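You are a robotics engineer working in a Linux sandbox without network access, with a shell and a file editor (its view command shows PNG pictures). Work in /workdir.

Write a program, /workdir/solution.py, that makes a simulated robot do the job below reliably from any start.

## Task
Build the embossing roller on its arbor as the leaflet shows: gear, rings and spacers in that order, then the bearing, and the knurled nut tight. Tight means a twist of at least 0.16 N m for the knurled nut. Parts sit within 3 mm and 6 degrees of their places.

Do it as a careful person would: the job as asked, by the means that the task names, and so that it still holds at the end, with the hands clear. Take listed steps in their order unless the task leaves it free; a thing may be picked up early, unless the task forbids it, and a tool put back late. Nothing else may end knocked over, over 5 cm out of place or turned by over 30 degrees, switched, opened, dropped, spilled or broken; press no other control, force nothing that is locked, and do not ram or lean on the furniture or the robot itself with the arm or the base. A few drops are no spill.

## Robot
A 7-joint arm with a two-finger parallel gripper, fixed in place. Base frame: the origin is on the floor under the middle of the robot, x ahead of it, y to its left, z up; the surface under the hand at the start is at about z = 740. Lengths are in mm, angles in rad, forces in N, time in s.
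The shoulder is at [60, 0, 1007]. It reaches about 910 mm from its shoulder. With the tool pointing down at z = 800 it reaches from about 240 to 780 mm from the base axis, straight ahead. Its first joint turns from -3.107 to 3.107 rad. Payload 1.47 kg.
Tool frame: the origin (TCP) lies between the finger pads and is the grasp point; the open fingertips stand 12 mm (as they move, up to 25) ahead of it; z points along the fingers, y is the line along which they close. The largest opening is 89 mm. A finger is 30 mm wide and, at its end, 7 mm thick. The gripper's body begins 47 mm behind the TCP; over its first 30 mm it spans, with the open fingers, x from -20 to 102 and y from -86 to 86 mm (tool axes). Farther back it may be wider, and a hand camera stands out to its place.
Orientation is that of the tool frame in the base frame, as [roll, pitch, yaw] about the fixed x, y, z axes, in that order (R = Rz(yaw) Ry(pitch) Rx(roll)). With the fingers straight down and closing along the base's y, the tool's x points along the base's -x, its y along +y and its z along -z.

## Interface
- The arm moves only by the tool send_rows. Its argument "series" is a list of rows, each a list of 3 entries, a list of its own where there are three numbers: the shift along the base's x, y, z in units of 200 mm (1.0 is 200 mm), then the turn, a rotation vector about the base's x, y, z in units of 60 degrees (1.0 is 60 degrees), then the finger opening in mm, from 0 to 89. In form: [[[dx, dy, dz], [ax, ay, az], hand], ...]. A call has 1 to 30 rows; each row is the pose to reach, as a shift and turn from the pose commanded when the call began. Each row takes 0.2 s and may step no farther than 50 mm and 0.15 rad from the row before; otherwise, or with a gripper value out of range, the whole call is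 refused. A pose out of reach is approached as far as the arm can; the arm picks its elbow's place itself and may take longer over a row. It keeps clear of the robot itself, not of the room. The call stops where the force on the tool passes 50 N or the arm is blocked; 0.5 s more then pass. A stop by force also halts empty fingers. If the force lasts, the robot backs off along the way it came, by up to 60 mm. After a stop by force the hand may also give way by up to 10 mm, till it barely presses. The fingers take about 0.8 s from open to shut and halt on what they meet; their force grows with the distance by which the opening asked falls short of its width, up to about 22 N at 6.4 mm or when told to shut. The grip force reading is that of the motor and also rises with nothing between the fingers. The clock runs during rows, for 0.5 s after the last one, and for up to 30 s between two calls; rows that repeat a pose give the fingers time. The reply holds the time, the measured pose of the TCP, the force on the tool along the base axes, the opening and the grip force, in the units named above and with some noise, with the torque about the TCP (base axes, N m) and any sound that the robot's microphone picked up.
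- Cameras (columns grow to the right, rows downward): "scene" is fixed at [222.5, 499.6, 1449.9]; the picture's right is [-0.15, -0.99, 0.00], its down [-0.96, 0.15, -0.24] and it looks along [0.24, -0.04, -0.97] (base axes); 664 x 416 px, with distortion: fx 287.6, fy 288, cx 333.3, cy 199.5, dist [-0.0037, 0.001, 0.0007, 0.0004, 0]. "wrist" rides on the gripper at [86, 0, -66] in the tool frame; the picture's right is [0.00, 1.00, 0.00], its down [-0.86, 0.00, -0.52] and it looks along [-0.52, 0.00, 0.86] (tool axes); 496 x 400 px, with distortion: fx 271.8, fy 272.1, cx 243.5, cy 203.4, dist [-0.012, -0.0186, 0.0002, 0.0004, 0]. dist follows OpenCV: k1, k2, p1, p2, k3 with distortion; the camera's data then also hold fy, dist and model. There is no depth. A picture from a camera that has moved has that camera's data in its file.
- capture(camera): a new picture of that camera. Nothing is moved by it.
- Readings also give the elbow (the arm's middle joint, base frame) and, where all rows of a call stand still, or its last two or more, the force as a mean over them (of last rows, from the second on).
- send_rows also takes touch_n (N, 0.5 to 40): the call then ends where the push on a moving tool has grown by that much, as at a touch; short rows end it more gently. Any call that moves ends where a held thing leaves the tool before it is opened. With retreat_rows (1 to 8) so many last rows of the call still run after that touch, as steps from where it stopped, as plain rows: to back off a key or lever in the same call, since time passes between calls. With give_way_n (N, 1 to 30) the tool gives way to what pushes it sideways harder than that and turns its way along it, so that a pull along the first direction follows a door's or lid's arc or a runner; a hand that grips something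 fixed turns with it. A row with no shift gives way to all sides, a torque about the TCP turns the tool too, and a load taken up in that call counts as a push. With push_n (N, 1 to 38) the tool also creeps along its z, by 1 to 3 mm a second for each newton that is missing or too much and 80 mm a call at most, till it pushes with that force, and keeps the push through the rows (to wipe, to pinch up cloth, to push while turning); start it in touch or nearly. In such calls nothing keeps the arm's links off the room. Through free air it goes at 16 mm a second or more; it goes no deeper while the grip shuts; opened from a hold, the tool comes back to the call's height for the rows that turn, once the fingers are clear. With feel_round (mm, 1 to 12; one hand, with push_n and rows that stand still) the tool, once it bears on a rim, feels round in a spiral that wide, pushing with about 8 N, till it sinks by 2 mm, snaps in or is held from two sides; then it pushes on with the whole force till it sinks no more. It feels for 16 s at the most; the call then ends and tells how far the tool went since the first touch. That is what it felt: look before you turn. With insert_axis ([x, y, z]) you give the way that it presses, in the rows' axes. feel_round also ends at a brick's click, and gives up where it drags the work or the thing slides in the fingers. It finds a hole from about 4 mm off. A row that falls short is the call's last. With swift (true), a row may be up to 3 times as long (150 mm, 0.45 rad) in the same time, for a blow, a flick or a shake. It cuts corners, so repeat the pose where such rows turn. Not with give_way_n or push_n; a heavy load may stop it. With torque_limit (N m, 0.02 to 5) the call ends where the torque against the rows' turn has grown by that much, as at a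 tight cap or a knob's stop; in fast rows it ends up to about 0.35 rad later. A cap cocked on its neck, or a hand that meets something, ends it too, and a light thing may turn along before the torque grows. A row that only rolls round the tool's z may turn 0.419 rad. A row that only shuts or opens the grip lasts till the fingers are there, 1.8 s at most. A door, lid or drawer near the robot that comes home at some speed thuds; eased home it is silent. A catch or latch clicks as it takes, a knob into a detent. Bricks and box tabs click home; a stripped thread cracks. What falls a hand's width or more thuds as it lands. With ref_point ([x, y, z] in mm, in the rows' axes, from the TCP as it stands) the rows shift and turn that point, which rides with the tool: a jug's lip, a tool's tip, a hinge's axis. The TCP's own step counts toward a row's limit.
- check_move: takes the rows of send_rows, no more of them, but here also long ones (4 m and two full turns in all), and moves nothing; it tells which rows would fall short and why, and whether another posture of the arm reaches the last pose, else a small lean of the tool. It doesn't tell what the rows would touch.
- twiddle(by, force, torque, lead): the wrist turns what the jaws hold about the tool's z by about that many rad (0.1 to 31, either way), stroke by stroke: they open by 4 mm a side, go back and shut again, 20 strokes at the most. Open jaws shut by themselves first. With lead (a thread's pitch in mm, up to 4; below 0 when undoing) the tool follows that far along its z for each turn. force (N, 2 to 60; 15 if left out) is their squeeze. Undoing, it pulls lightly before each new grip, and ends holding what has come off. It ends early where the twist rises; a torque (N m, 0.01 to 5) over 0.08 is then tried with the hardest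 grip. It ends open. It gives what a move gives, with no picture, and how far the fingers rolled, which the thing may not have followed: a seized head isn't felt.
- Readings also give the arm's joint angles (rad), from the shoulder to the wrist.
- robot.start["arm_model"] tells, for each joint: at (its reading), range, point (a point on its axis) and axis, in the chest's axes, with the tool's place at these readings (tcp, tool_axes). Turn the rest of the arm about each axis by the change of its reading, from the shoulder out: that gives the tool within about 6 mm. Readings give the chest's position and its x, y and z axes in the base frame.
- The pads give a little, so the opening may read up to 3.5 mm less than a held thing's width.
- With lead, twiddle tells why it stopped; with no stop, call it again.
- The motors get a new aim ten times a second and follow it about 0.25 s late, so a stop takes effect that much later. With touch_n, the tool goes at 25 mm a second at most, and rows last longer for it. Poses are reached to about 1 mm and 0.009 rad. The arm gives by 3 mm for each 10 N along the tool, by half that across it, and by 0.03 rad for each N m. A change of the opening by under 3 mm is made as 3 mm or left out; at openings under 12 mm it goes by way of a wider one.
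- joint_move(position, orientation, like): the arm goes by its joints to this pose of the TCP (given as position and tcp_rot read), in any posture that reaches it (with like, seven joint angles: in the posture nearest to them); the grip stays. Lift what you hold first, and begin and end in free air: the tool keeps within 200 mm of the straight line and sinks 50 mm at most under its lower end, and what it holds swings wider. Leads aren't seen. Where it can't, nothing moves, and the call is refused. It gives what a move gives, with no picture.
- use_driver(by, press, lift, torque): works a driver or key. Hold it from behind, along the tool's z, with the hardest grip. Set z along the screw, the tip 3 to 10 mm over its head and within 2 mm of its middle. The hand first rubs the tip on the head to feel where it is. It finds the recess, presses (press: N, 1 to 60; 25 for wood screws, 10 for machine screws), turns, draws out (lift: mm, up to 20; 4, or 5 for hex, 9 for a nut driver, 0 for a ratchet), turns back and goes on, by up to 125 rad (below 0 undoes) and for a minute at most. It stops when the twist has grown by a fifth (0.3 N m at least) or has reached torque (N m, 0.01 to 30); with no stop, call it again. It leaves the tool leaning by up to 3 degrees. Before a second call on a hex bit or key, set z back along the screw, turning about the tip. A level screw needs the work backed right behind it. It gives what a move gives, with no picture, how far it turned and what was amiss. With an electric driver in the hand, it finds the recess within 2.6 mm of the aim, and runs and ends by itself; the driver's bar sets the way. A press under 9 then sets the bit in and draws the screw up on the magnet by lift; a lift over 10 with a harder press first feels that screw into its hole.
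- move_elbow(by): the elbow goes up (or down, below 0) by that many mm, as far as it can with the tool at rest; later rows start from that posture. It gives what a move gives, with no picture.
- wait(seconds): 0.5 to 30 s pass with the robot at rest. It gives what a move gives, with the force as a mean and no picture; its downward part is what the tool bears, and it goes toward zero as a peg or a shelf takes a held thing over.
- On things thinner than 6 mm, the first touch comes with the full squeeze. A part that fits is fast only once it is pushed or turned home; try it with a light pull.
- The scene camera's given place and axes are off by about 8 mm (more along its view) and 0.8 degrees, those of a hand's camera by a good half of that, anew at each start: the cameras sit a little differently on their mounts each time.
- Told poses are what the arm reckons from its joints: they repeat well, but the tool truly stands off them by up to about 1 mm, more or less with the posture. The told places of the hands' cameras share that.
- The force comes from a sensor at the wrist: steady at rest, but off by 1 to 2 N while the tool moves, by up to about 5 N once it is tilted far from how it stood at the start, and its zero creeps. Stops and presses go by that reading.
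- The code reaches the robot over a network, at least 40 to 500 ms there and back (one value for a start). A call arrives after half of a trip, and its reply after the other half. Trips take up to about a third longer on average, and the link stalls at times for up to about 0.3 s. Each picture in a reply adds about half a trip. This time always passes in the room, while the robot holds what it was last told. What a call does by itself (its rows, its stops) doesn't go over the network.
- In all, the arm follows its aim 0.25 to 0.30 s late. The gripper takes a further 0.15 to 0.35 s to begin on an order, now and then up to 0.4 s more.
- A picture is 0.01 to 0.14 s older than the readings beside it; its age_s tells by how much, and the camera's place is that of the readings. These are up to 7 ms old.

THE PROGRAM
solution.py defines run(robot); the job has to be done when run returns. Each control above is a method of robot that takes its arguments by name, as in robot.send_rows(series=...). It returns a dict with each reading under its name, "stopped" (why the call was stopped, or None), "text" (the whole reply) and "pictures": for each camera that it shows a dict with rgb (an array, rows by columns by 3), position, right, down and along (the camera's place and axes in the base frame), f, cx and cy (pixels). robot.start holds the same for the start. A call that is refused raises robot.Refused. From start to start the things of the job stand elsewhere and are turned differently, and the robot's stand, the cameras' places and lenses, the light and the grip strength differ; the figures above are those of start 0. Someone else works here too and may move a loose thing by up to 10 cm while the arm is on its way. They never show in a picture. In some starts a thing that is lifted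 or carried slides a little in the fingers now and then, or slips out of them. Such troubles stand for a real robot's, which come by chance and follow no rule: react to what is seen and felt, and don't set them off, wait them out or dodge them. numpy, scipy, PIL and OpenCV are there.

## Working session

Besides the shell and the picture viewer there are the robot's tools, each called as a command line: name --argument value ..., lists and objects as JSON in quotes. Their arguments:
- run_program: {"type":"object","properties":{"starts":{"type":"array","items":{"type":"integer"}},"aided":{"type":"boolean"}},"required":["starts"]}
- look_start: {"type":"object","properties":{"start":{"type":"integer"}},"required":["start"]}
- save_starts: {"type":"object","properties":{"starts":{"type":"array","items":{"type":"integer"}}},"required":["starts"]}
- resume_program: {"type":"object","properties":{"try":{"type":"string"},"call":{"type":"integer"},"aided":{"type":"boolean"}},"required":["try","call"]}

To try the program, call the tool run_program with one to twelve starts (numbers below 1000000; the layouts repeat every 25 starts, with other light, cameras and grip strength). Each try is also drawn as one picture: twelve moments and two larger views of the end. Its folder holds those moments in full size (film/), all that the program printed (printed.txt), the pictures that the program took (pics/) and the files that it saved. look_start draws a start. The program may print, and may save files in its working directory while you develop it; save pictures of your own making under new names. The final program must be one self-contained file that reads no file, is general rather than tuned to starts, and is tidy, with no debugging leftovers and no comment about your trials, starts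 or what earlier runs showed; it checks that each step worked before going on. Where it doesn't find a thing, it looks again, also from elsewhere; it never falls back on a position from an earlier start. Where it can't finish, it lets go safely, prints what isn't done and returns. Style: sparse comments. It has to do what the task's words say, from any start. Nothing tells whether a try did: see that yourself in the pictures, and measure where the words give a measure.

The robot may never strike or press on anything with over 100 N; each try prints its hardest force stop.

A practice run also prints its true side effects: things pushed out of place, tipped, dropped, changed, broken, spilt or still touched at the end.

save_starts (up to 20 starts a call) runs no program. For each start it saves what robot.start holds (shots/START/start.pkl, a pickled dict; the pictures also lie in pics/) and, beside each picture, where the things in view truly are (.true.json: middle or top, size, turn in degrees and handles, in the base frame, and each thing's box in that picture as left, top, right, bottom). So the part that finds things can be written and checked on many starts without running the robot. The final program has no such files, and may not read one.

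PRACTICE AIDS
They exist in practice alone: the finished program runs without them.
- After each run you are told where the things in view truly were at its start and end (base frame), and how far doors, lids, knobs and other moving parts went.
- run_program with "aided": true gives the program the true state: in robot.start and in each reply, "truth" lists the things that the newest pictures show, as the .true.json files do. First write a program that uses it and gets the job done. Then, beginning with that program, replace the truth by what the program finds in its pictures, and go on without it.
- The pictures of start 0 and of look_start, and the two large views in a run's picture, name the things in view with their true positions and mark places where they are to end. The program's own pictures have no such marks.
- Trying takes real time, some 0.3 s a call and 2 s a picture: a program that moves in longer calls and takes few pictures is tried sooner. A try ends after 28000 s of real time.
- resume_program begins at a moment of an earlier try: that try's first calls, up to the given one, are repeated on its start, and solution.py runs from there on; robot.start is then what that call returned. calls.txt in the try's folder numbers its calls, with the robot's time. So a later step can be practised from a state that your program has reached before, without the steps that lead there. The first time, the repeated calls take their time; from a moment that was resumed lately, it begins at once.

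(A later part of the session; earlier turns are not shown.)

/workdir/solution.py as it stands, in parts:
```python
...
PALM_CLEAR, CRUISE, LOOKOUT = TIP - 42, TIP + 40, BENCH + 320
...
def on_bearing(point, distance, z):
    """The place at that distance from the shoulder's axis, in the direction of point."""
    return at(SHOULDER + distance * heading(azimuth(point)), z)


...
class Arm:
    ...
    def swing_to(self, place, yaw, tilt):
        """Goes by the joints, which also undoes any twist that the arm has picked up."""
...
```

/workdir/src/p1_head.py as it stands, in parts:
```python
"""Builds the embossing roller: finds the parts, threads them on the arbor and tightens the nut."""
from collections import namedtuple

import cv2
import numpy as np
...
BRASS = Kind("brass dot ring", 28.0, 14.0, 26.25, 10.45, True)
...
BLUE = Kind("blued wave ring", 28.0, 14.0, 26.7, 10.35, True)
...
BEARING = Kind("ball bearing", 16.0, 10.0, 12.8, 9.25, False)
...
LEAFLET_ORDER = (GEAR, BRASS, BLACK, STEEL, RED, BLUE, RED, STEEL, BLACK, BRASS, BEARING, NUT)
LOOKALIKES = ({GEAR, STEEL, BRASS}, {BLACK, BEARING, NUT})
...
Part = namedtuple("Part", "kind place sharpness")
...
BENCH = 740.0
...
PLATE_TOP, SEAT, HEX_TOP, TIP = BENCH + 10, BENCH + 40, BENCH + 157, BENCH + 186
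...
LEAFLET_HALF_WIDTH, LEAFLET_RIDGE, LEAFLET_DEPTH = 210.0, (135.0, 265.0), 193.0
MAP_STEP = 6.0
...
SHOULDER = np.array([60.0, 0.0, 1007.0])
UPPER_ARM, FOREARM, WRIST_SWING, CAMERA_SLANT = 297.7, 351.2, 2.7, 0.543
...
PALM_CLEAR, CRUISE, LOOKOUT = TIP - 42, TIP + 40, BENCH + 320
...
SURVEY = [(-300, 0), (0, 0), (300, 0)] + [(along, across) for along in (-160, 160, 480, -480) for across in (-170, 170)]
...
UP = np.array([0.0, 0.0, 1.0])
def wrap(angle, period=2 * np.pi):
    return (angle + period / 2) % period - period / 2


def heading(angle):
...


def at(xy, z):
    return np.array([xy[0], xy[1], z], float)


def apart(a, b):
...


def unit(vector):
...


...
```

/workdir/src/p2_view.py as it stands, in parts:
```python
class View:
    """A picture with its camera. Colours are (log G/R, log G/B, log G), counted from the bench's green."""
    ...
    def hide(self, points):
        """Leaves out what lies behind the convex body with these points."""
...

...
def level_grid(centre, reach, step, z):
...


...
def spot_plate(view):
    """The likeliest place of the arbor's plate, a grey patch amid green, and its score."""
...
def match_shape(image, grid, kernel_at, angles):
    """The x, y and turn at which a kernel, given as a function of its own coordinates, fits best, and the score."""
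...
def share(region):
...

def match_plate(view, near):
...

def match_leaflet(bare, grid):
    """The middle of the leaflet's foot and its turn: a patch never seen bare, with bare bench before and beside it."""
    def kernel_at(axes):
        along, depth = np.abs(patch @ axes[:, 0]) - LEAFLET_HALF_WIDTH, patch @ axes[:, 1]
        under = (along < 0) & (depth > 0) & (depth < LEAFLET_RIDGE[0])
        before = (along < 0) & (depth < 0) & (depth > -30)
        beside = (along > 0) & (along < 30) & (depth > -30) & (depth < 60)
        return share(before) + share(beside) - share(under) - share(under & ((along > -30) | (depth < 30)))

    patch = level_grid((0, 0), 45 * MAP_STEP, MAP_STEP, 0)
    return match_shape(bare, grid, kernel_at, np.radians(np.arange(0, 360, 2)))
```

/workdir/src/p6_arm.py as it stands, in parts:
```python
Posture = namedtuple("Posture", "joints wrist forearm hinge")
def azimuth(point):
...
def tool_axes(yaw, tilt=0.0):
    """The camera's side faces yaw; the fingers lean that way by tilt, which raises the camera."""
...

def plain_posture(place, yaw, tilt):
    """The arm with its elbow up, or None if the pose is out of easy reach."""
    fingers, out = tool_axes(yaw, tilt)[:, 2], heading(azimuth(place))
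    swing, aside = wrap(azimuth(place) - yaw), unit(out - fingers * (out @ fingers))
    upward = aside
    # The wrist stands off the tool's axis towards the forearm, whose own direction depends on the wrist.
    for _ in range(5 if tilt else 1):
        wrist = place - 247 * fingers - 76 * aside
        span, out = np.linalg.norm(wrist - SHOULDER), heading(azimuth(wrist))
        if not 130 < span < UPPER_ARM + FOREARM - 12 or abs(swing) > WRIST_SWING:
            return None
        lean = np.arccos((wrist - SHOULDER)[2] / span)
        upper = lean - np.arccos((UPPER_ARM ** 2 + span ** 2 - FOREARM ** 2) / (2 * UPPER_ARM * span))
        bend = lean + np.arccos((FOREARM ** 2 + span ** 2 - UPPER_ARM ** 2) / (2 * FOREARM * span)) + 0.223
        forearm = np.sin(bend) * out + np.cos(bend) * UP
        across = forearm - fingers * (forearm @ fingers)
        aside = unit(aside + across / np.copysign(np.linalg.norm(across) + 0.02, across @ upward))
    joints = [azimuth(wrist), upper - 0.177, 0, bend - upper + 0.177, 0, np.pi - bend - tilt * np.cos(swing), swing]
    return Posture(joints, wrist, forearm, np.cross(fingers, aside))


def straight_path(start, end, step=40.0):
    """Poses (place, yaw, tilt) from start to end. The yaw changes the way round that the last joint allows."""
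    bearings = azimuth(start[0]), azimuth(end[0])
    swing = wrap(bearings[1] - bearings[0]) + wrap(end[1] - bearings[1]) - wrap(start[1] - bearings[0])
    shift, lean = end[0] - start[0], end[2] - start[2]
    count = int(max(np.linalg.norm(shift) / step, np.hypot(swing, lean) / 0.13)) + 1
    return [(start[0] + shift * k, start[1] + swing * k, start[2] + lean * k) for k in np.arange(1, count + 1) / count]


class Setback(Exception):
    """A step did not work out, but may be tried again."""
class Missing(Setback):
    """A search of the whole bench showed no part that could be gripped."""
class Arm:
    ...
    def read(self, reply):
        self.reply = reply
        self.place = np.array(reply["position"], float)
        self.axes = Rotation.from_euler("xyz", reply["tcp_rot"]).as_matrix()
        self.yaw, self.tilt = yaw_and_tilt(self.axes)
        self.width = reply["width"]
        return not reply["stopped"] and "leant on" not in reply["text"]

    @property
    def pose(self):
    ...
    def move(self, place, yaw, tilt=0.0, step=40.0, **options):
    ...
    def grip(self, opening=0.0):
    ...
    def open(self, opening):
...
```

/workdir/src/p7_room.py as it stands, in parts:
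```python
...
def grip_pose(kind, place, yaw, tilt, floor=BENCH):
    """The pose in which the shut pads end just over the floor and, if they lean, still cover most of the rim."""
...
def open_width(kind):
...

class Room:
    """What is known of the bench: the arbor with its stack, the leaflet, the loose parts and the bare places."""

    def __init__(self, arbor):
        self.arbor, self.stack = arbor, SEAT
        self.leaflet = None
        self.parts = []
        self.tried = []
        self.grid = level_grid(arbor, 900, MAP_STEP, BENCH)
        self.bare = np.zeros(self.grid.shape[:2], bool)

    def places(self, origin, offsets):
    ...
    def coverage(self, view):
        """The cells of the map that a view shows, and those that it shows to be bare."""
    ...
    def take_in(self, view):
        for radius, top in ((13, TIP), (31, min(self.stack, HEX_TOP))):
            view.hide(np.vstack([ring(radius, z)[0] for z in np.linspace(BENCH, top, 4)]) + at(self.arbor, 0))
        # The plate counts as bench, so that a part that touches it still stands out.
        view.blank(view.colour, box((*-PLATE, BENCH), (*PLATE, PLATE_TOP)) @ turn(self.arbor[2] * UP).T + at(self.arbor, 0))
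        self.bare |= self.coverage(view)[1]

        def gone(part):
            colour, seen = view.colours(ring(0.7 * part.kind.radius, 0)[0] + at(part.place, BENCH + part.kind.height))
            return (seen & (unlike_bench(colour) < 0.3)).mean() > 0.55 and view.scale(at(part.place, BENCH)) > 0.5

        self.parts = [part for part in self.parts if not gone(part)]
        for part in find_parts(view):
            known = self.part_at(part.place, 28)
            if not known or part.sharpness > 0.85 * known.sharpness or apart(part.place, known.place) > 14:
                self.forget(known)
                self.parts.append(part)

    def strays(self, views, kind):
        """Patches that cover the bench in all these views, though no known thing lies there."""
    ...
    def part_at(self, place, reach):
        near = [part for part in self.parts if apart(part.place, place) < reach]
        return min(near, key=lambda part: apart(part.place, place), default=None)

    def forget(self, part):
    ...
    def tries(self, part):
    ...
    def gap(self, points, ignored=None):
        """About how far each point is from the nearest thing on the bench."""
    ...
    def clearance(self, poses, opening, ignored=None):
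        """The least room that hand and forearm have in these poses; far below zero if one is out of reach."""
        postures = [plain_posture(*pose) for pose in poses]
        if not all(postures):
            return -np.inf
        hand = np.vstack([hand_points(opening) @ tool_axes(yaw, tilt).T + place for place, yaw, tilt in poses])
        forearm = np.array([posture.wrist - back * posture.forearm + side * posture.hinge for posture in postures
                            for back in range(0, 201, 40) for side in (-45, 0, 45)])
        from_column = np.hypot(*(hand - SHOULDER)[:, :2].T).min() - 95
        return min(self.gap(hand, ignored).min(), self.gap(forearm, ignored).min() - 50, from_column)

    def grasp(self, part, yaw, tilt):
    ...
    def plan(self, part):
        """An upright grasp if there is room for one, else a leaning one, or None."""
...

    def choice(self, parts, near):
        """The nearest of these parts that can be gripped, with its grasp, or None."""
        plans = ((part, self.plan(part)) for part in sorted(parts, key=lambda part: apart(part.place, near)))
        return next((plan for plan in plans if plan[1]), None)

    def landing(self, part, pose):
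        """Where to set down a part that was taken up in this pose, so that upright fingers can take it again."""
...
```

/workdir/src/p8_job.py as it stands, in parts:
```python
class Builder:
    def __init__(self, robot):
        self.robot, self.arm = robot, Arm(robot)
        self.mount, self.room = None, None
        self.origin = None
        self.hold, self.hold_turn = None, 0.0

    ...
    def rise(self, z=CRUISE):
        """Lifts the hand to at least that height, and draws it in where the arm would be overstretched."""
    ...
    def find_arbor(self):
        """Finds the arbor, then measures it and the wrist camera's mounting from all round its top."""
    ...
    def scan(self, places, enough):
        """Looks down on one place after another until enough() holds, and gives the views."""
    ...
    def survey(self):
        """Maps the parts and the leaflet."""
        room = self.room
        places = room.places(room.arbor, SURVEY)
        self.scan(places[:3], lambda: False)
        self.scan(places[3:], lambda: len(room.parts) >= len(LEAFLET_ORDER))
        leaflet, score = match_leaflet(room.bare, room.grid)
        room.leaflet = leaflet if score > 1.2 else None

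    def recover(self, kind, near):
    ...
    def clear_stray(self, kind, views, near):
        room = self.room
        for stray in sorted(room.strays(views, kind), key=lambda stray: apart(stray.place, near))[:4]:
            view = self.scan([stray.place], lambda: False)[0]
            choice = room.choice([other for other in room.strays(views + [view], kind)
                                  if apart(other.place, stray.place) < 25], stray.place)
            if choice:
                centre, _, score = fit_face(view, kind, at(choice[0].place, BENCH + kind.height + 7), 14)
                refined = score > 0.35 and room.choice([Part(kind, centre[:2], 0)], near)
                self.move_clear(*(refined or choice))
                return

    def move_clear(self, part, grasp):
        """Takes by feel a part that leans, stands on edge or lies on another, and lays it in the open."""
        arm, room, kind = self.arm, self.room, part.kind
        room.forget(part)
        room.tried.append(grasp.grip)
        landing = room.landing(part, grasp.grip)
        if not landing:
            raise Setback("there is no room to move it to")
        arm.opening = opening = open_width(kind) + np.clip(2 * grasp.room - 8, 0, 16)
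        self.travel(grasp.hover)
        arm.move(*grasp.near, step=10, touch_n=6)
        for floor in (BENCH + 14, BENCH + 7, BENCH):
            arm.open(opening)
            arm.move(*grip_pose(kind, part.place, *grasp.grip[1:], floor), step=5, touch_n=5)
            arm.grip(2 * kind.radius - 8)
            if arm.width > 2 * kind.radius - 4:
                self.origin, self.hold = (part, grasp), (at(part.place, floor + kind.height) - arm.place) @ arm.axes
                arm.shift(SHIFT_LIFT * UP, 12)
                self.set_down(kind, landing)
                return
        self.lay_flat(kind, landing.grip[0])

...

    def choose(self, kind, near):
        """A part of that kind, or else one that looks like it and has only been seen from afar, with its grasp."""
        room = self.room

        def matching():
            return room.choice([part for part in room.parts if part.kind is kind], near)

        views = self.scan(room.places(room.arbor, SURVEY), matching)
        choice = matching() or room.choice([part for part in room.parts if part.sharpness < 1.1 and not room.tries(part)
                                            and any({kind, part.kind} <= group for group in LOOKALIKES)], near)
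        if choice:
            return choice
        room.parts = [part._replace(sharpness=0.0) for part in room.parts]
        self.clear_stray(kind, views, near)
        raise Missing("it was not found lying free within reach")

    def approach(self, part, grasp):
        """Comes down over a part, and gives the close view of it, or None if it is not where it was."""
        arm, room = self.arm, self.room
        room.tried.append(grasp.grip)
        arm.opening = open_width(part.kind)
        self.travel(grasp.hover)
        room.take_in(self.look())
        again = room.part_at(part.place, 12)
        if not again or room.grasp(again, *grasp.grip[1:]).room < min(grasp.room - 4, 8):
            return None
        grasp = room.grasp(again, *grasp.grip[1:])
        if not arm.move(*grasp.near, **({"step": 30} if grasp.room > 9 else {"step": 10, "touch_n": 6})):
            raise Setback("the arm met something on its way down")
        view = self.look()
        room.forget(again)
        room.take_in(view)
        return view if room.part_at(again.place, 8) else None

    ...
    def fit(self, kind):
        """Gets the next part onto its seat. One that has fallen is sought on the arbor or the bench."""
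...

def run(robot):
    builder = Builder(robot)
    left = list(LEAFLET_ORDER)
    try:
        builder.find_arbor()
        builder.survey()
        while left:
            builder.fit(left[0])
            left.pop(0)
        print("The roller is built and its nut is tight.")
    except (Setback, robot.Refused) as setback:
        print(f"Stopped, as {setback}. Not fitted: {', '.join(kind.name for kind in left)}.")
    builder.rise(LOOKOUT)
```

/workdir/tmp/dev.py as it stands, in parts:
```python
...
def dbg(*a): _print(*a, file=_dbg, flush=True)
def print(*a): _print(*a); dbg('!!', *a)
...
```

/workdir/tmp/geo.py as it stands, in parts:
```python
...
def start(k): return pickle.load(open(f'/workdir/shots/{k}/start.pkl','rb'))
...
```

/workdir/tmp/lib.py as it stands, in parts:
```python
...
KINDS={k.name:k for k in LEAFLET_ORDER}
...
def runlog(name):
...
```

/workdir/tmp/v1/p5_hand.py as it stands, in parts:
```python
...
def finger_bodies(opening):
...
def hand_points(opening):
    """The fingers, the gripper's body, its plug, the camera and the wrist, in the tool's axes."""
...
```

View /workdir/tmp/a.png

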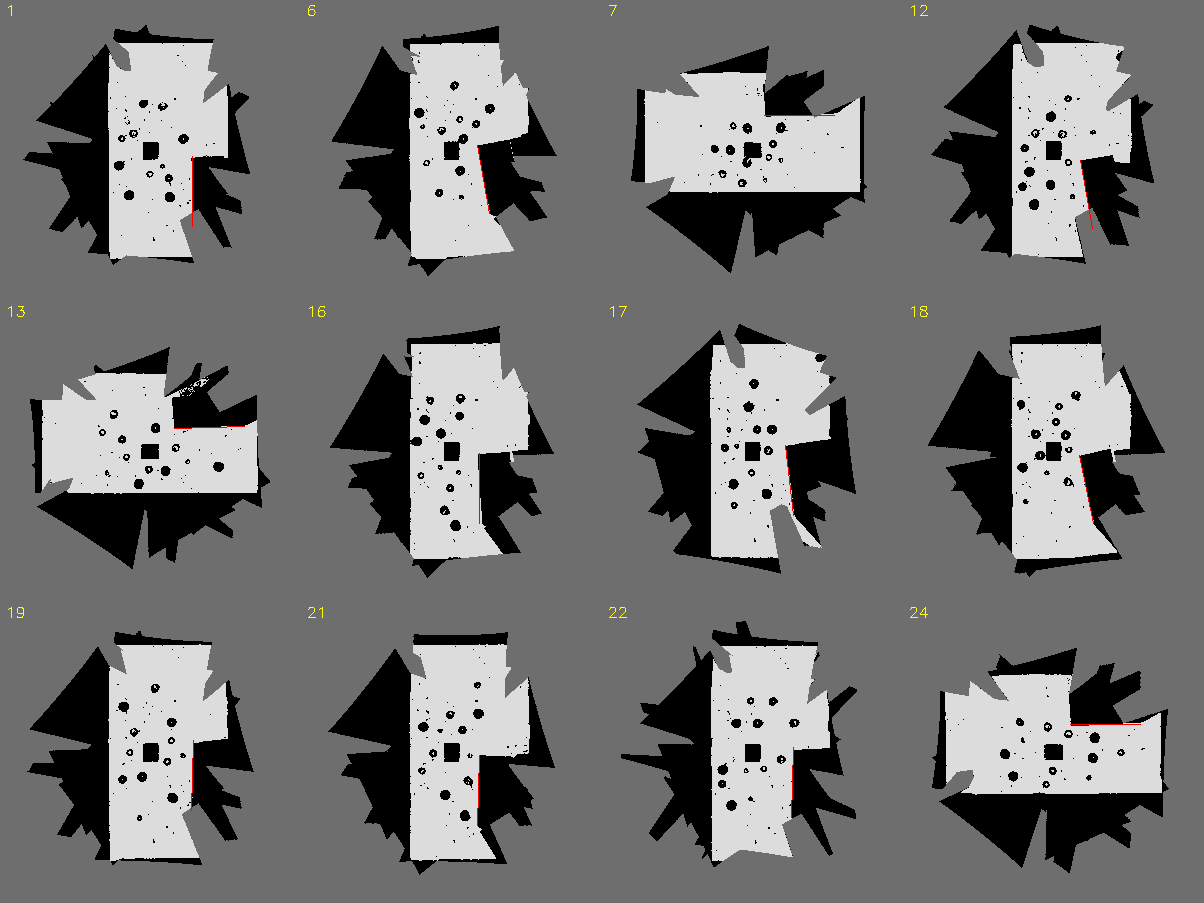

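```bash
cd /workdir && python - <<'E'
def sub(f,a,b):
    t=open(f).read();assert t.count(a)==1,(f,a,t.count(a));open(f,'w').write(t.replace(a,b))
t=open('src/p2_view.py').read();i=t.index('def match_leaflet')
open('src/p2_view.py','w').write(t[:i]+'''def match_leaflet(bare, seen, grid):
    """The middle of the leaflet's foot and its turn: a patch never seen bare, with bare bench before and beside it."""
    def kernel_at(axes):
        along, depth = np.abs(patch @ axes[:, 0]) - LEAFLET_HALF_WIDTH, patch @ axes[:, 1]
        under = (along < 0) & (depth > 0) & (depth < 100) & ((along > -30) | (depth < 30))
        before = (along < 0) & (depth < 0) & (depth > -30)
        beside = (along > 0) & (along < 30) & (depth > 0) & (depth < 60)
        return share(before) + share(beside) - share(under)

    patch = level_grid((0, 0), 45 * MAP_STEP, MAP_STEP, 0)
    return match_shape(2.0 * bare - seen, grid, kernel_at, np.radians(np.arange(0, 360, 2)))


''')
f='src/p7_room.py'
sub(f,'''        self.bare = np.zeros(self.grid.shape[:2], bool)
''','''        self.seen, self.bare = np.zeros((2, *self.grid.shape[:2]), bool)
''')
sub(f,'''        self.bare |= self.coverage(view)[1]
''','''        seen, bare = self.coverage(view)
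        self.seen, self.bare = self.seen | seen, self.bare | bare
''')
sub(f,'''        postures = [plain_posture(*pose) for pose in poses]
''','''        # With a nearly straight wrist the arm may take any posture between these two.
        postures = [plain_posture(*pose, rounds) for pose in poses for rounds in ((1, 5) if pose[2] else (1,))]
''')
sub(f,'''    def choice(self, parts, near):
        """The nearest of these parts that can be gripped, with its grasp, or None."""
        plans = ((part, self.plan(part)) for part in sorted(parts, key=lambda part: apart(part.place, near)))
        return next((plan for plan in plans if plan[1]), None)
''','''    def choice(self, parts):
        """The first of these parts that can be gripped, with its grasp, or None."""
        return next((plan for plan in ((part, self.plan(part)) for part in parts) if plan[1]), None)
''')
sub(f,'''class Room:
''','''def by_distance(parts, place):
    return sorted(parts, key=lambda part: apart(part.place, place))


class Room:
''')
sub(f,'''        near = [part for part in self.parts if apart(part.place, place) < reach]
        return min(near, key=lambda part: apart(part.place, place), default=None)
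''','''        return next((part for part in by_distance(self.parts, place) if apart(part.place, place) < reach), None)
''')
f='src/p6_arm.py'
sub(f,'def plain_posture(place, yaw, tilt):','def plain_posture(place, yaw, tilt, rounds=5):')
sub(f,'''    for _ in range(5 if tilt else 1):
        wrist = place - 247 * fingers - 76 * aside
''','''    for _ in range(rounds if tilt else 1):
        wrist, hinge = place - 247 * fingers - 76 * aside, np.cross(fingers, aside)
''')
sub(f,'forearm, np.cross(fingers, aside))','forearm, hinge)')
sub(f,'''        return not reply["stopped"] and "leant on" not in reply["text"]
''','''        self.leant = "leant on" in reply["text"]
        return not reply["stopped"] and not self.leant
''')
f='src/p8_job.py'
sub(f,'''        leaflet, score = match_leaflet(room.bare, room.grid)
        room.leaflet = leaflet if score > 1.2 else None
''','''        for place in places[3:]:
            leaflet, score = match_leaflet(room.bare, room.seen, room.grid)
            if score > 1.5:
                room.leaflet = leaflet
                return
            self.scan([place], lambda: False)
''')
sub(f,'''        for stray in sorted(room.strays(views, kind), key=lambda stray: apart(stray.place, near))[:4]:
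''','''        for stray in by_distance(room.strays(views, kind), near)[:4]:
''')
sub(f,'''            choice = room.choice([other for other in room.strays(views + [view], kind)
                                  if apart(other.place, stray.place) < 25], stray.place)
''','''            choice = room.choice(other for other in room.strays(views + [view], kind) if apart(other.place, stray.place) < 25)
''')
sub(f,'room.choice([Part(kind, centre[:2], 0)], near)','room.choice([Part(kind, centre[:2], 0)])')
sub(f,'''        arm.move(*grasp.near, step=10, touch_n=6)
        for floor in (BENCH + 14, BENCH + 7, BENCH):
            arm.open(opening)
            arm.move(*grip_pose(kind, part.place, *grasp.grip[1:], floor), step=5, touch_n=5)
''','''        self.come_down(grasp)
        for floor in (BENCH + 14, BENCH + 7, BENCH):
            arm.open(opening)
            arm.move(*grip_pose(kind, part.place, *grasp.grip[1:], floor), step=5, touch_n=5)
            if arm.leant:
                raise Setback("the arm met something on its way down")
''')
t=open(f).read();i=t.index('    def choose(');j=t.index('    def approach(')
open(f,'w').write(t[:i]+'''    def choose(self, kind, near):
        """A part of that kind, or else one that looks like it and has only been seen from afar, with its grasp."""
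        room = self.room

        def best():
            alike = [part for part in room.parts if part.sharpness < 1.1 and not room.tries(part)
                     and any({kind, part.kind} <= group for group in LOOKALIKES)]
            surplus = [part for part in alike if sum(other.kind is part.kind for other in room.parts)
                       > self.left.count(part.kind) or not part.sharpness]
            return room.choice(by_distance([part for part in room.parts if part.kind is kind], near)
                               + sorted(surplus, key=lambda part: part.sharpness))

        views = self.scan(room.places(room.arbor, SURVEY), best)
        choice = best()
        if choice:
            return choice
        room.parts = [part._replace(sharpness=0.0) for part in room.parts]
        self.clear_stray(kind, views, near)
        raise Missing("it was not found lying free within reach")

    def come_down(self, grasp):
        tight = grasp.room < 10 or grasp.grip[2] > 0.7
        if not self.arm.move(*grasp.near, **({"step": 10, "touch_n": 6} if tight else {"step": 30})):
            raise Setback("the arm met something on its way down")

'''+t[j:])
sub(f,'''        grasp = room.grasp(again, *grasp.grip[1:])
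        if not arm.move(*grasp.near, **({"step": 30} if grasp.room > 9 else {"step": 10, "touch_n": 6})):
            raise Setback("the arm met something on its way down")
''','''        self.come_down(room.grasp(again, *grasp.grip[1:]))
''')
sub(f,'''        self.origin = None
''','''        self.left = list(LEAFLET_ORDER)
        self.origin = None
''')
t=open(f).read();i=t.index('def run(robot)')
open(f,'w').write(t[:i]+'''def run(robot):
    builder = Builder(robot)
    try:
        builder.find_arbor()
        builder.survey()
        while builder.left:
            builder.fit(builder.left[0])
            builder.left.pop(0)
        print("The roller is built and its nut is tight.")
    except (Setback, robot.Refused) as setback:
        print(f"Stopped, as {setback}. Not fitted: {', '.join(kind.name for kind in builder.left)}.")
    with suppress(Setback, robot.Refused):
        builder.rise(LOOKOUT)
''')
sub('src/p1_head.py','from collections import namedtuple\n','from collections import namedtuple\nfrom contextlib import suppress\n')
E
cat > tmp/t8.py <<'E'
exec(open('tmp/lib.py').read())
import time,re,os
def build(k):
    s=start(k);T={}
    for cam in ('scene','wrist'):
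        for t in json.load(open(f'/workdir/shots/{k}/pics/000_{cam}.true.json'))['things']: T[tuple(t['centre'])]=t
    T=list(T.values())
    v=View(s['pictures']['scene']);ar,_=match_plate(v,spot_plate(v)[0]);ar[:2]=(ar[:2]/10).round()*10
    ar[2]=round(ar[2]/(np.pi/2))*np.pi/2
    r=Room(ar);r.seen,r.bare=r.coverage(v);lf,sc=match_leaflet(r.bare,r.seen,r.grid);r.leaflet=lf if sc>1.4 else None
    for run in sorted(glob.glob(f'/workdir/runs/01[0-9]_start{k}'))[-1:]:
        run=os.path.basename(run);L,ar,mount=runlog(run);t=open(f'/workdir/runs/{run}/dbg.txt').read()
        n=int(re.findall(r'capture (\d+)',t.split('-> survey')[0])[-1]);r=Room(ar)
        for e in L[n-7:n+1]:
            pic,rep=e[1],e[3];v=View(pic,mount)
            if isinstance(rep,dict):
                pl=np.array(rep['position']);ax=Rotation.from_euler('xyz',rep['tcp_rot']).as_matrix()
                for b in finger_bodies(rep['width']): v.hide(b@ax.T+pl)
            s_,b=r.coverage(v);r.seen|=s_;r.bare|=b
        r.leaflet,sc=match_leaflet(r.bare,r.seen,r.grid)
    r.parts=[Part(KINDS[t['name']],np.array(t['centre'][:2]),1) for t in T if t['name'] in KINDS];r.sc=sc
    return r
if __name__=='__main__':
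  for k in map(int,sys.argv[1:]):
    r=build(k);out=[];t0=time.time()
    for kind in LEAFLET_ORDER:
        m=by_distance([p for p in r.parts if p.kind is kind],r.arbor)
        if m:
            c=r.choice(m)
            if not c: out.append(f'NONE {kind.name} {m[0].place}');r.forget(m[0])
            else:
                p,g=c;r.forget(p)
                if g.grip[2] or g.room<12:
                    l=g.grip[2] and r.landing(p,g.grip)
                    out.append(f"{kind.name[:3]} d{apart(p.place,SHOULDER):.0f} t{g.grip[2]} s{wrap(g.grip[1]-azimuth(g.grip[0])):.1f} r{g.room:.0f}"+('' if not g.grip[2] else f" L{apart(l.grip[0],p.place):.0f}/{l.room:.0f}" if l else ' NOLANDING'))
        r.stack+=kind.height
    print(k,'%.2f'%r.sc,' | '.join(out),f'{time.time()-t0:.0f}s',flush=True)
E
(python tmp/t8.py 0 1 2 3 4 5 6 7 8 9 10 11 12 > tmp/o1.txt 2>&1 & python tmp/t8.py 13 14 15 16 17 18 19 20 21 22 23 24 > tmp/o2.txt 2>&1; wait); cat tmp/o1.txt tmp/o2.txt
```

```text
0 2.00 ste d651 t0 s0.0 r9 0s
1 1.97 red d724 t0.2 s-0.1 r20 L121/18 | blu d810 t0.5 s-0.2 r20 L161/23 0s
2 1.25 blu d805 t0.5 s-0.2 r22 NOLANDING 2s
3 2.42 blu d746 t0.2 s0.0 r39 L83/67 | red d730 t0.2 s0.0 r51 L80/41 0s
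4 2.02 blu d832 t0.65 s0.0 r68 L186/15 0s
5 1.30 bla d747 t0.2 s0.0 r57 NOLANDING 11s
6 2.34 blu d551 t0 s-0.5 r11 | bal d731 t0.2 s0.0 r64 L73/51 0s
7 1.94 dri d493 t0 s-0.8 r9 | blu d781 t0.5 s-0.7 r19 L248/23 1s
8 1.61 NONE drive gear [462. 436.] | bra d633 t-0.2 s-0.2 r23 NOLANDING | bla d699 t0.2 s1.3 r12 NOLANDING | NONE steel quilting ring [506. 225.] | NONE blued wave ring [421. 584.] | red d829 t0.95 s-0.7 r22 NOLANDING | NONE steel quilting ring [659. 499.] | NONE black spacer [518. 129.] | NONE brass dot ring [556. 549.] | NONE ball bearing [386. 357.] 17s
9 1.88  0s
10 1.38 bra d792 t0.5 s0.0 r63 NOLANDING 10s
11 1.97 blu d723 t0.2 s0.0 r55 L83/46 0s
12 1.88 blu d714 t0.2 s0.0 r27 L85/23 | bra d776 t0.35 s0.0 r102 L197/24 | bal d844 t0.95 s-0.5 r25 L229/28 1s
13 1.93 blu d768 t0.35 s0.0 r89 L98/35 0s
14 2.57 ste d725 t0.2 s0.2 r21 L83/50 0s
15 2.01 bra d772 t0.35 s-0.4 r22 L192/27 1s
16 2.17 blu d837 t0.65 s0.0 r29 L184/11 | ste d727 t0.2 s0.0 r125 L83/82 0s
17 2.01 bla d824 t0.65 s0.0 r89 L169/86 | bra d851 t0.95 s-0.4 r6 L249/28 | knu d520 t0 s1.9 r11 1s
18 1.96 bra d461 t0 s-0.4 r10 1s
19 2.16 bra d848 t0.95 s-0.4 r33 L278/14 | bal d831 t0.65 s0.0 r113 L170/104 | knu d740 t0.2 s0.4 r20 L176/28 1s
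20 2.29 ste d690 t0 s0.3 r12 | blu d734 t0.2 s0.0 r72 L83/51 1s
21 2.14 blu d828 t0.65 s0.0 r26 L212/112 1s
22 2.26 blu d718 t0.2 s0.0 r38 L83/30 | bal d734 t0.2 s0.0 r63 L71/41 0s
23 1.99 blu d866 t0.95 s0.0 r4 L255/55 | red d758 t0.2 s0.0 r30 L93/60 | ste d824 t0.65 s0.0 r113 L167/103 | bla d797 t0.5 s-0.5 r22 L166/56 | bal d499 t0 s0.1 r8 1s
24 2.00 blu d765 t0.35 s0.0 r20 L132/18 | bla d842 t0.65 s0.0 r73 L202/23 1s
```

```bash
cd /workdir && cat > tmp/t14.py <<'E'
exec(open('tmp/t8.py').read().split("if __name__")[0])
for k,kind,far in ((23,BLUE,0),(17,BRASS,1),(12,BEARING,0),(19,BRASS,1)):
    r=build(k);p=max([p for p in r.parts if p.kind is kind],key=lambda p:apart(p.place,SHOULDER))
    r.stack=SEAT+sum(q.height for q in LEAFLET_ORDER[:[i for i,q in enumerate(LEAFLET_ORDER) if q is kind][-1]])
    print(k,kind.name,p.place,'arbor',r.arbor,'leaf gap',r.gap(np.array([at(p.place,745)]),p))
    for tilt in (0.65,0.8,0.95,1.1):
        row=[]
        for sw in np.arange(-7,8)/10:
            g=r.grasp(p,azimuth(p.place)+sw,tilt)
            if g.room==-np.inf: row.append('   -    ');continue
            poses=[g.grip,g.near]+straight_path(g.near,g.hover,60)
            hand=np.vstack([hand_points(open_width(kind)) @ tool_axes(y, t).T + pl for pl, y, t in poses])
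            row.append('%3.0f/%3.0f '%(g.room,r.gap(hand,p).min()))
        print(tilt,''.join(row))
E
python tmp/t14.py
```

```text
23 blued wave ring [686. 598.] arbor [559.73 299.46   1.57] leaf gap [51.41]
0.65    -       -       -       -       -       -       -       -       -       -       -       -       -       -       -    
0.8    -       -       -       -       -       -       -       -       -       -       -       -       -       -       -    
0.95    -       -       -       -       -       -       -      4/  9    -       -       -       -       -       -       -    
1.1    -       -       -       -       -       -     -6/ -6  -6/ -6 -32/ -4    -       -       -       -       -       -    
17 brass dot ring [543. 701.] arbor [459.84 449.66   1.57] leaf gap [124.51]
0.65    -       -       -       -       -       -       -       -       -       -       -       -       -       -       -    
0.8    -       -       -       -    -13/ 32 -29/ 31 -39/ 33 -46/ 23 -52/ 14 -55/ 14 -56/ 14    -       -       -       -    
0.95    -       -       -      6/ 24 -10/ 20    -       -    -51/  3    -       -    -72/ -6 -58/ -8    -       -       -    
1.1    -       -     19/ 19    -       -       -    -38/  6 -48/  2 -65/-23    -       -       -    -76/-15    -       -    
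12 ball bearing [570. 673.] arbor [459.61 399.88   1.57] leaf gap [72.56]
0.65    -       -       -       -       -       -     -9/ 35 -14/ 35 -20/ 35    -       -       -       -       -       -    
0.8    -       -       -      9/ 21  -6/ 21 -20/ 21 -29/ 21 -34/ 24 -38/ 30 -44/ 30 -47/ 31 -46/ 29    -       -       -    
0.95    -     13/ 13  13/ 13  10/ 13 -15/ 13 -22/ 13 -36/ 13 -48/  7 -60/  0 -71/  3 -75/  4 -63/  1 -54/  5 -51/ 20    -    
1.1    -      0/  0   1/  2  -2/  2    -    -23/  1 -36/  2 -46/  5 -72/-23 -74/-25    -    -70/-27 -71/ -3 -67/ 17    -    
19 brass dot ring [639. 620.] arbor [510.7  349.15   1.57] leaf gap [100.29]
0.65    -       -       -       -       -       -       -       -       -       -       -       -       -       -       -    
0.8    -       -       -       -      5/ 56  -6/ 56 -20/ 56 -23/ 46 -27/ 42 -34/ 43 -45/ 45    -       -       -       -    
0.95    -       -     37/ 43  22/ 43    -       -    -22/ 43 -34/ 21 -45/ 10    -       -    -68/ 10 -59/  9    -       -    
1.1    -      4/ 37  -0/ 37    -       -    -10/ 29 -23/ 28 -33/ 19 -73/-10 -72/-22    -       -    -70/-15 -68/ 14    -    
```

```bash
cd /workdir && cat > tmp/reach.py <<'E'

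def run(robot):
    b = Builder(robot); arm = b.arm; room = Room(np.array([0., 900, 0]))
    az = azimuth(arm.place); shown = 0
    arm.swing_to(on_bearing(arm.place, 560, 1100), az, 0.0)
    for d in (845, 866, 880):
        print('d', d)
        for tilt in (0.65, 0.8, 0.95, 1.1):
            row = ''
            for sw in np.arange(-7, 8) / 10:
                p = Part(BLUE, on_bearing(arm.place, d, 0)[:2], 1)
                g = room.grasp(p, az + sw, tilt)
                poses = [(on_bearing(g.hover[0], 600, CRUISE), az + sw, 0.0), g.hover, g.near, g.grip]
                rows = [[((pl - arm.place) / 200).tolist(), (Rotation.from_matrix(tool_axes(y, t) @ arm.axes.T).as_rotvec() / (np.pi / 3)).tolist(), 80.0] for pl, y, t in poses]
                r = robot.check_move(series=rows)
                txt = r['text']
                if shown < 2 and (shown == 0 or txt != first): print(txt); first = txt; shown += 1
                import re
                m = re.findall(r'(\d+) mm', txt)
                row += '%4s%s%s ' % (m[0] if 'short' in txt and m else 'ok' , 'p' if plain_posture(*g.grip, 1) else '.', 'i' if plain_posture(*g.grip) else '.')
            print(tilt, row)
E
cat src/p*.py tmp/reach.py > solution.py
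```

```text
(no output)
```

run_program --starts '[23]' --aided true

```text
start 23: the program ran to its end; ended at 84 s after 181 calls; force stops 0; side effects: none; picture: runs/014_start23/film.png
truly, at the start (base frame, mm): drive gear middle [437.0, 442.0, 746.0], turned -13.0 degrees; brass dot ring middle [578.0, 456.0, 747.0], turned 163.0 degrees; black spacer middle [482.0, 227.0, 744.0], turned -170.0 degrees; steel quilting ring middle [624.0, 197.0, 747.0], turned -101.0 degrees; red spacer middle [589.0, 543.0, 744.0], turned -13.0 degrees; blued wave ring middle [686.0, 598.0, 747.0], turned -10.0 degrees; red spacer middle [690.0, 291.0, 744.0], turned 22.0 degrees; steel quilting ring middle [524.0, 681.0, 747.0], turned 23.0 degrees; black spacer middle [676.0, 506.0, 744.0], turned 39.0 degrees; brass dot ring middle [582.0, 61.0, 747.0], turned 168.0 degrees; ball bearing middle [463.0, 295.0, 745.0], turned -59.0 degrees; knurled nut middle [423.0, 78.0, 747.0], turned -128.0 degrees
truly, at the end (base frame, mm): drive gear middle [437.0, 442.0, 746.0], turned -13.0 degrees; brass dot ring middle [578.0, 456.0, 747.0], turned 163.0 degrees; black spacer middle [482.0, 227.0, 744.0], turned -170.0 degrees; steel quilting ring middle [624.0, 197.0, 747.0], turned -101.0 degrees; red spacer middle [589.0, 543.0, 744.0], turned -13.0 degrees; blued wave ring middle [686.0, 598.0, 747.0], turned -10.0 degrees; red spacer middle [690.0, 291.0, 744.0], turned 22.0 degrees; steel quilting ring middle [524.0, 681.0, 747.0], turned 23.0 degrees; black spacer middle [676.0, 506.0, 744.0], turned 39.0 degrees; brass dot ring middle [582.0, 61.0, 747.0], turned 168.0 degrees; ball bearing middle [463.0, 295.0, 745.0], turned -59.0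 degrees; knurled nut middle [423.0, 78.0, 747.0], turned -128.0 degrees
d 845
would fall short: row 3, 4 (row 3: the arm is stretched; short by 34.0 mm and 0.0 rad; no clear posture reaches the last pose from here)
would fall short: row 3, 4 (row 3: the arm is stretched; short by 19.0 mm and 0.0 rad; no clear posture reaches the last pose from here)
0.65    0..    0..    0..   ok..   ok..   ok..   ok..   ok..   ok..   ok..   ok..   ok..    0..    0..    0.. 
0.8    0..   ok..   ok..   okpi   okpi   okpi   okpi   okpi   okpi   okpi   okpi   okpi   ok..   ok..    0.. 
0.95   ok..   okp.   okpi   okpi   okpi   okpi   okpi   okpi   okpi   okpi   okpi   okpi   okpi   okp.   ok.. 
1.1   ok..   okpi   okpi   okp.   okp.   okpi   okpi   okpi   okpi   okpi   okp.   okpi   okpi   okpi   ok.. 
d 866
0.65    0..    0..    0..    0..    0..    0..    0..    0..    0..    0..    0..    0..    0..    0..    0.. 
0.8    0..    0..    0..   ok..   ok..   ok..   ok..   ok..   ok..   ok..   ok..   ok..    0..    0..    0.. 
0.95    0..    0..   ok..   ok..   okp.   okp.   okp.   okpi   okp.   okp.   okp.   ok..   ok..    0..    0.. 
1.1    0..   ok..   ok..   okp.   okp.   okp.   okp.   okpi   okp.   okp.   okp.   okp.   ok..   ok..    0.. 
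d 880
0.65    0..    0..    0..    0..    0..    0..    0..    0..    0..    0..    0..    0..    0..    0..    0.. 
0.8    0..    0..    0..    0..    0..    0..    0..    0..    0..    0..    0..    0..    0..    0..    0.. 
0.95    0..    0..    0..    0..   ok..   ok..   ok..   ok..   ok..   ok..   ok..    0..    0..    0..    0.. 
1.1    0..    0..   ok..   ok..   ok..   ok..   ok..   ok..   ok..   ok..   ok..   ok..   ok..    0..    0..
```

```bash
cd /workdir && python - <<'E'
def sub(f,a,b):
    t=open(f).read();assert t.count(a)==1,(f,a,t.count(a));open(f,'w').write(t.replace(a,b))
f='src/p6_arm.py'
t=open(f).read();i=t.index('def plain_posture');j=t.index('def straight_path')
open(f,'w').write(t[:i]+'''def plain_posture(place, yaw, tilt, rounds=5):
    """The arm with its elbow up, or None if the pose is out of easy reach."""
    fingers, out = tool_axes(yaw, tilt)[:, 2], heading(azimuth(place))
    swing, upward = wrap(azimuth(place) - yaw), unit(out - fingers * (out @ fingers))
    aside, longest = upward, UPPER_ARM + FOREARM - 10
    if not 130 < np.linalg.norm(place - 247 * fingers - 76 * aside - SHOULDER) < longest or abs(swing) > WRIST_SWING:
        return None
    # The wrist stands off the tool's axis towards the forearm, whose own direction depends on the wrist.
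    for _ in range(rounds if tilt else 1):
        wrist, hinge = place - 247 * fingers - 76 * aside, np.cross(fingers, aside)
        span, out = np.clip(np.linalg.norm(wrist - SHOULDER), 130, longest), heading(azimuth(wrist))
        lean = np.arccos(unit(wrist - SHOULDER)[2])
        upper = lean - np.arccos((UPPER_ARM ** 2 + span ** 2 - FOREARM ** 2) / (2 * UPPER_ARM * span))
        bend = lean + np.arccos((FOREARM ** 2 + span ** 2 - UPPER_ARM ** 2) / (2 * FOREARM * span)) + 0.223
        forearm = np.sin(bend) * out + np.cos(bend) * UP
        across = forearm - fingers * (forearm @ fingers)
        aside = unit(aside + across / np.copysign(np.linalg.norm(across) + 0.02, across @ upward))
    joints = [azimuth(wrist), upper - 0.177, 0, bend - upper + 0.177, 0, np.pi - bend - tilt * np.cos(swing), swing]
    return Posture(joints, wrist, forearm, hinge)


'''+t[j:])
E
sed -i 's/for tilt in (0.65,0.8,0.95,1.1)/for tilt in (0.65,0.8,0.95)/' tmp/t14.py; python tmp/t14.py; python tmp/t8.py 1 4 7 12 15 16 17 19 21 23 24
```

```text
1 1.97 red d724 t0.2 s-0.1 r20 L121/18 | blu d810 t0.5 s-0.2 r20 L161/23 0s
4 2.02 blu d832 t0.65 s0.0 r68 L186/15 0s
7 1.94 dri d493 t0 s-0.8 r9 | blu d781 t0.5 s-0.7 r19 L248/23 1s
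12 1.88 blu d714 t0.2 s0.0 r27 L85/23 | bra d776 t0.35 s0.0 r102 L197/24 | bal d844 t0.95 s-0.5 r25 L229/28 1s
15 2.01 bra d772 t0.35 s-0.4 r22 L192/27 0s
16 2.17 blu d837 t0.65 s0.0 r29 L184/11 | ste d727 t0.2 s0.0 r125 L83/82 0s
17 2.01 bla d824 t0.65 s0.0 r89 L169/86 | bra d851 t0.95 s-0.5 r25 L218/21 | knu d520 t0 s1.9 r11 1s
19 2.16 bra d848 t0.8 s-0.4 r19 L249/19 | bal d831 t0.65 s0.0 r113 L170/104 | knu d740 t0.2 s0.4 r20 L176/28 1s
21 2.14 blu d828 t0.65 s0.0 r26 L212/112 1sTraceback (most recent call last):
  File "/workdir/tmp/t14.py", line 3, in <module>
    r=build(k);p=max([p for p in r.parts if p.kind is kind],key=lambda p:apart(p.place,SHOULDER))
  File "<string>", line 12, in build
  File "<string>", line 25, in runlog
FileNotFoundError: [Errno 2] No such file or directory: '/workdir/runs/014_start23/log.pkl'
Traceback (most recent call last):
  File "/workdir/tmp/t8.py", line 25, in <module>
    r=build(k);out=[];t0=time.time()
  File "/workdir/tmp/t8.py", line 12, in build
    run=os.path.basename(run);L,ar,mount=runlog(run);t=open(f'/workdir/runs/{run}/dbg.txt').read()
                                         ~~~~~~^^^^^
  File "<string>", line 25, in runlog
FileNotFoundError: [Errno 2] No such file or directory: '/workdir/runs/014_start23/log.pkl'
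```

```bash
cd /workdir && sed -i "s#glob.glob(f'/workdir/runs/01\[0-9\]_start{k}')#[os.path.dirname(g) for g in glob.glob(f'/workdir/runs/0[1-9][0-9]_start{k}/log.pkl')]#" tmp/t8.py && python tmp/t14.py; python tmp/t8.py 23 24
```

```text
23 blued wave ring [686. 598.] arbor [559.73 299.46   1.57] leaf gap [51.41]
0.65    -       -       -       -       -       -       -       -       -       -       -       -       -       -       -    
0.8    -       -       -       -       -       -       -       -       -       -       -       -       -       -       -    
0.95    -       -       -       -      9/  9   9/  9   9/  9   4/  9 -15/  9 -17/  9 -25/  9    -       -       -       -    
17 brass dot ring [543. 701.] arbor [459.84 449.66   1.57] leaf gap [124.51]
0.65    -       -       -       -       -       -       -       -       -       -       -       -       -       -       -    
0.8    -       -       -      2/ 33 -13/ 32 -29/ 31 -39/ 33 -46/ 23 -52/ 14 -55/ 14 -56/ 14 -48/ 14    -       -       -    
0.95    -       -     25/ 31   6/ 24 -10/ 20 -24/ 17 -38/ 19 -51/  3 -68/ -4 -74/ -5 -72/ -6 -58/ -8 -64/ -2    -       -    
12 ball bearing [570. 673.] arbor [459.61 399.88   1.57] leaf gap [72.56]
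0.65    -       -       -       -       -     -6/ 35  -9/ 35 -14/ 35 -20/ 35 -23/ 35    -       -       -       -       -    
0.8    -       -     17/ 21   9/ 21  -6/ 21 -20/ 21 -29/ 21 -34/ 24 -38/ 30 -44/ 30 -47/ 31 -46/ 29 -40/ 26    -       -    
0.95    -     13/ 13  13/ 13  10/ 13 -15/ 13 -22/ 13 -36/ 13 -48/  7 -60/  0 -71/  3 -75/  4 -63/  1 -54/  5 -51/ 20    -    
19 brass dot ring [639. 620.] arbor [510.7  349.15   1.57] leaf gap [100.29]
0.65    -       -       -       -       -       -       -       -       -       -       -       -       -       -       -    
0.8    -       -       -     19/ 56   5/ 56  -6/ 56 -20/ 56 -23/ 46 -27/ 42 -34/ 43 -45/ 45 -54/ 43    -       -       -    
0.95    -     39/ 51  37/ 43  22/ 43  -5/ 43  -8/ 43 -22/ 43 -34/ 21 -45/ 10 -56/ 10 -66/ 11 -68/ 10 -59/  9 -46/ 18    -    
23 1.99 blu d866 t0.95 s-0.1 r9 L224/34 | red d758 t0.2 s0.0 r30 L93/60 | ste d824 t0.65 s0.0 r113 L167/103 | bla d797 t0.5 s-0.5 r22 L166/56 | bal d499 t0 s0.1 r8 1s
24 2.00 blu d765 t0.35 s0.0 r20 L132/18 | bla d842 t0.65 s0.0 r73 L202/23 1s
```

```bash
cd /workdir && cat src/p*.py tmp/dev.py > solution.py; python -c "import ast;ast.parse(open('solution.py').read())"
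```

```text
(no output)
```

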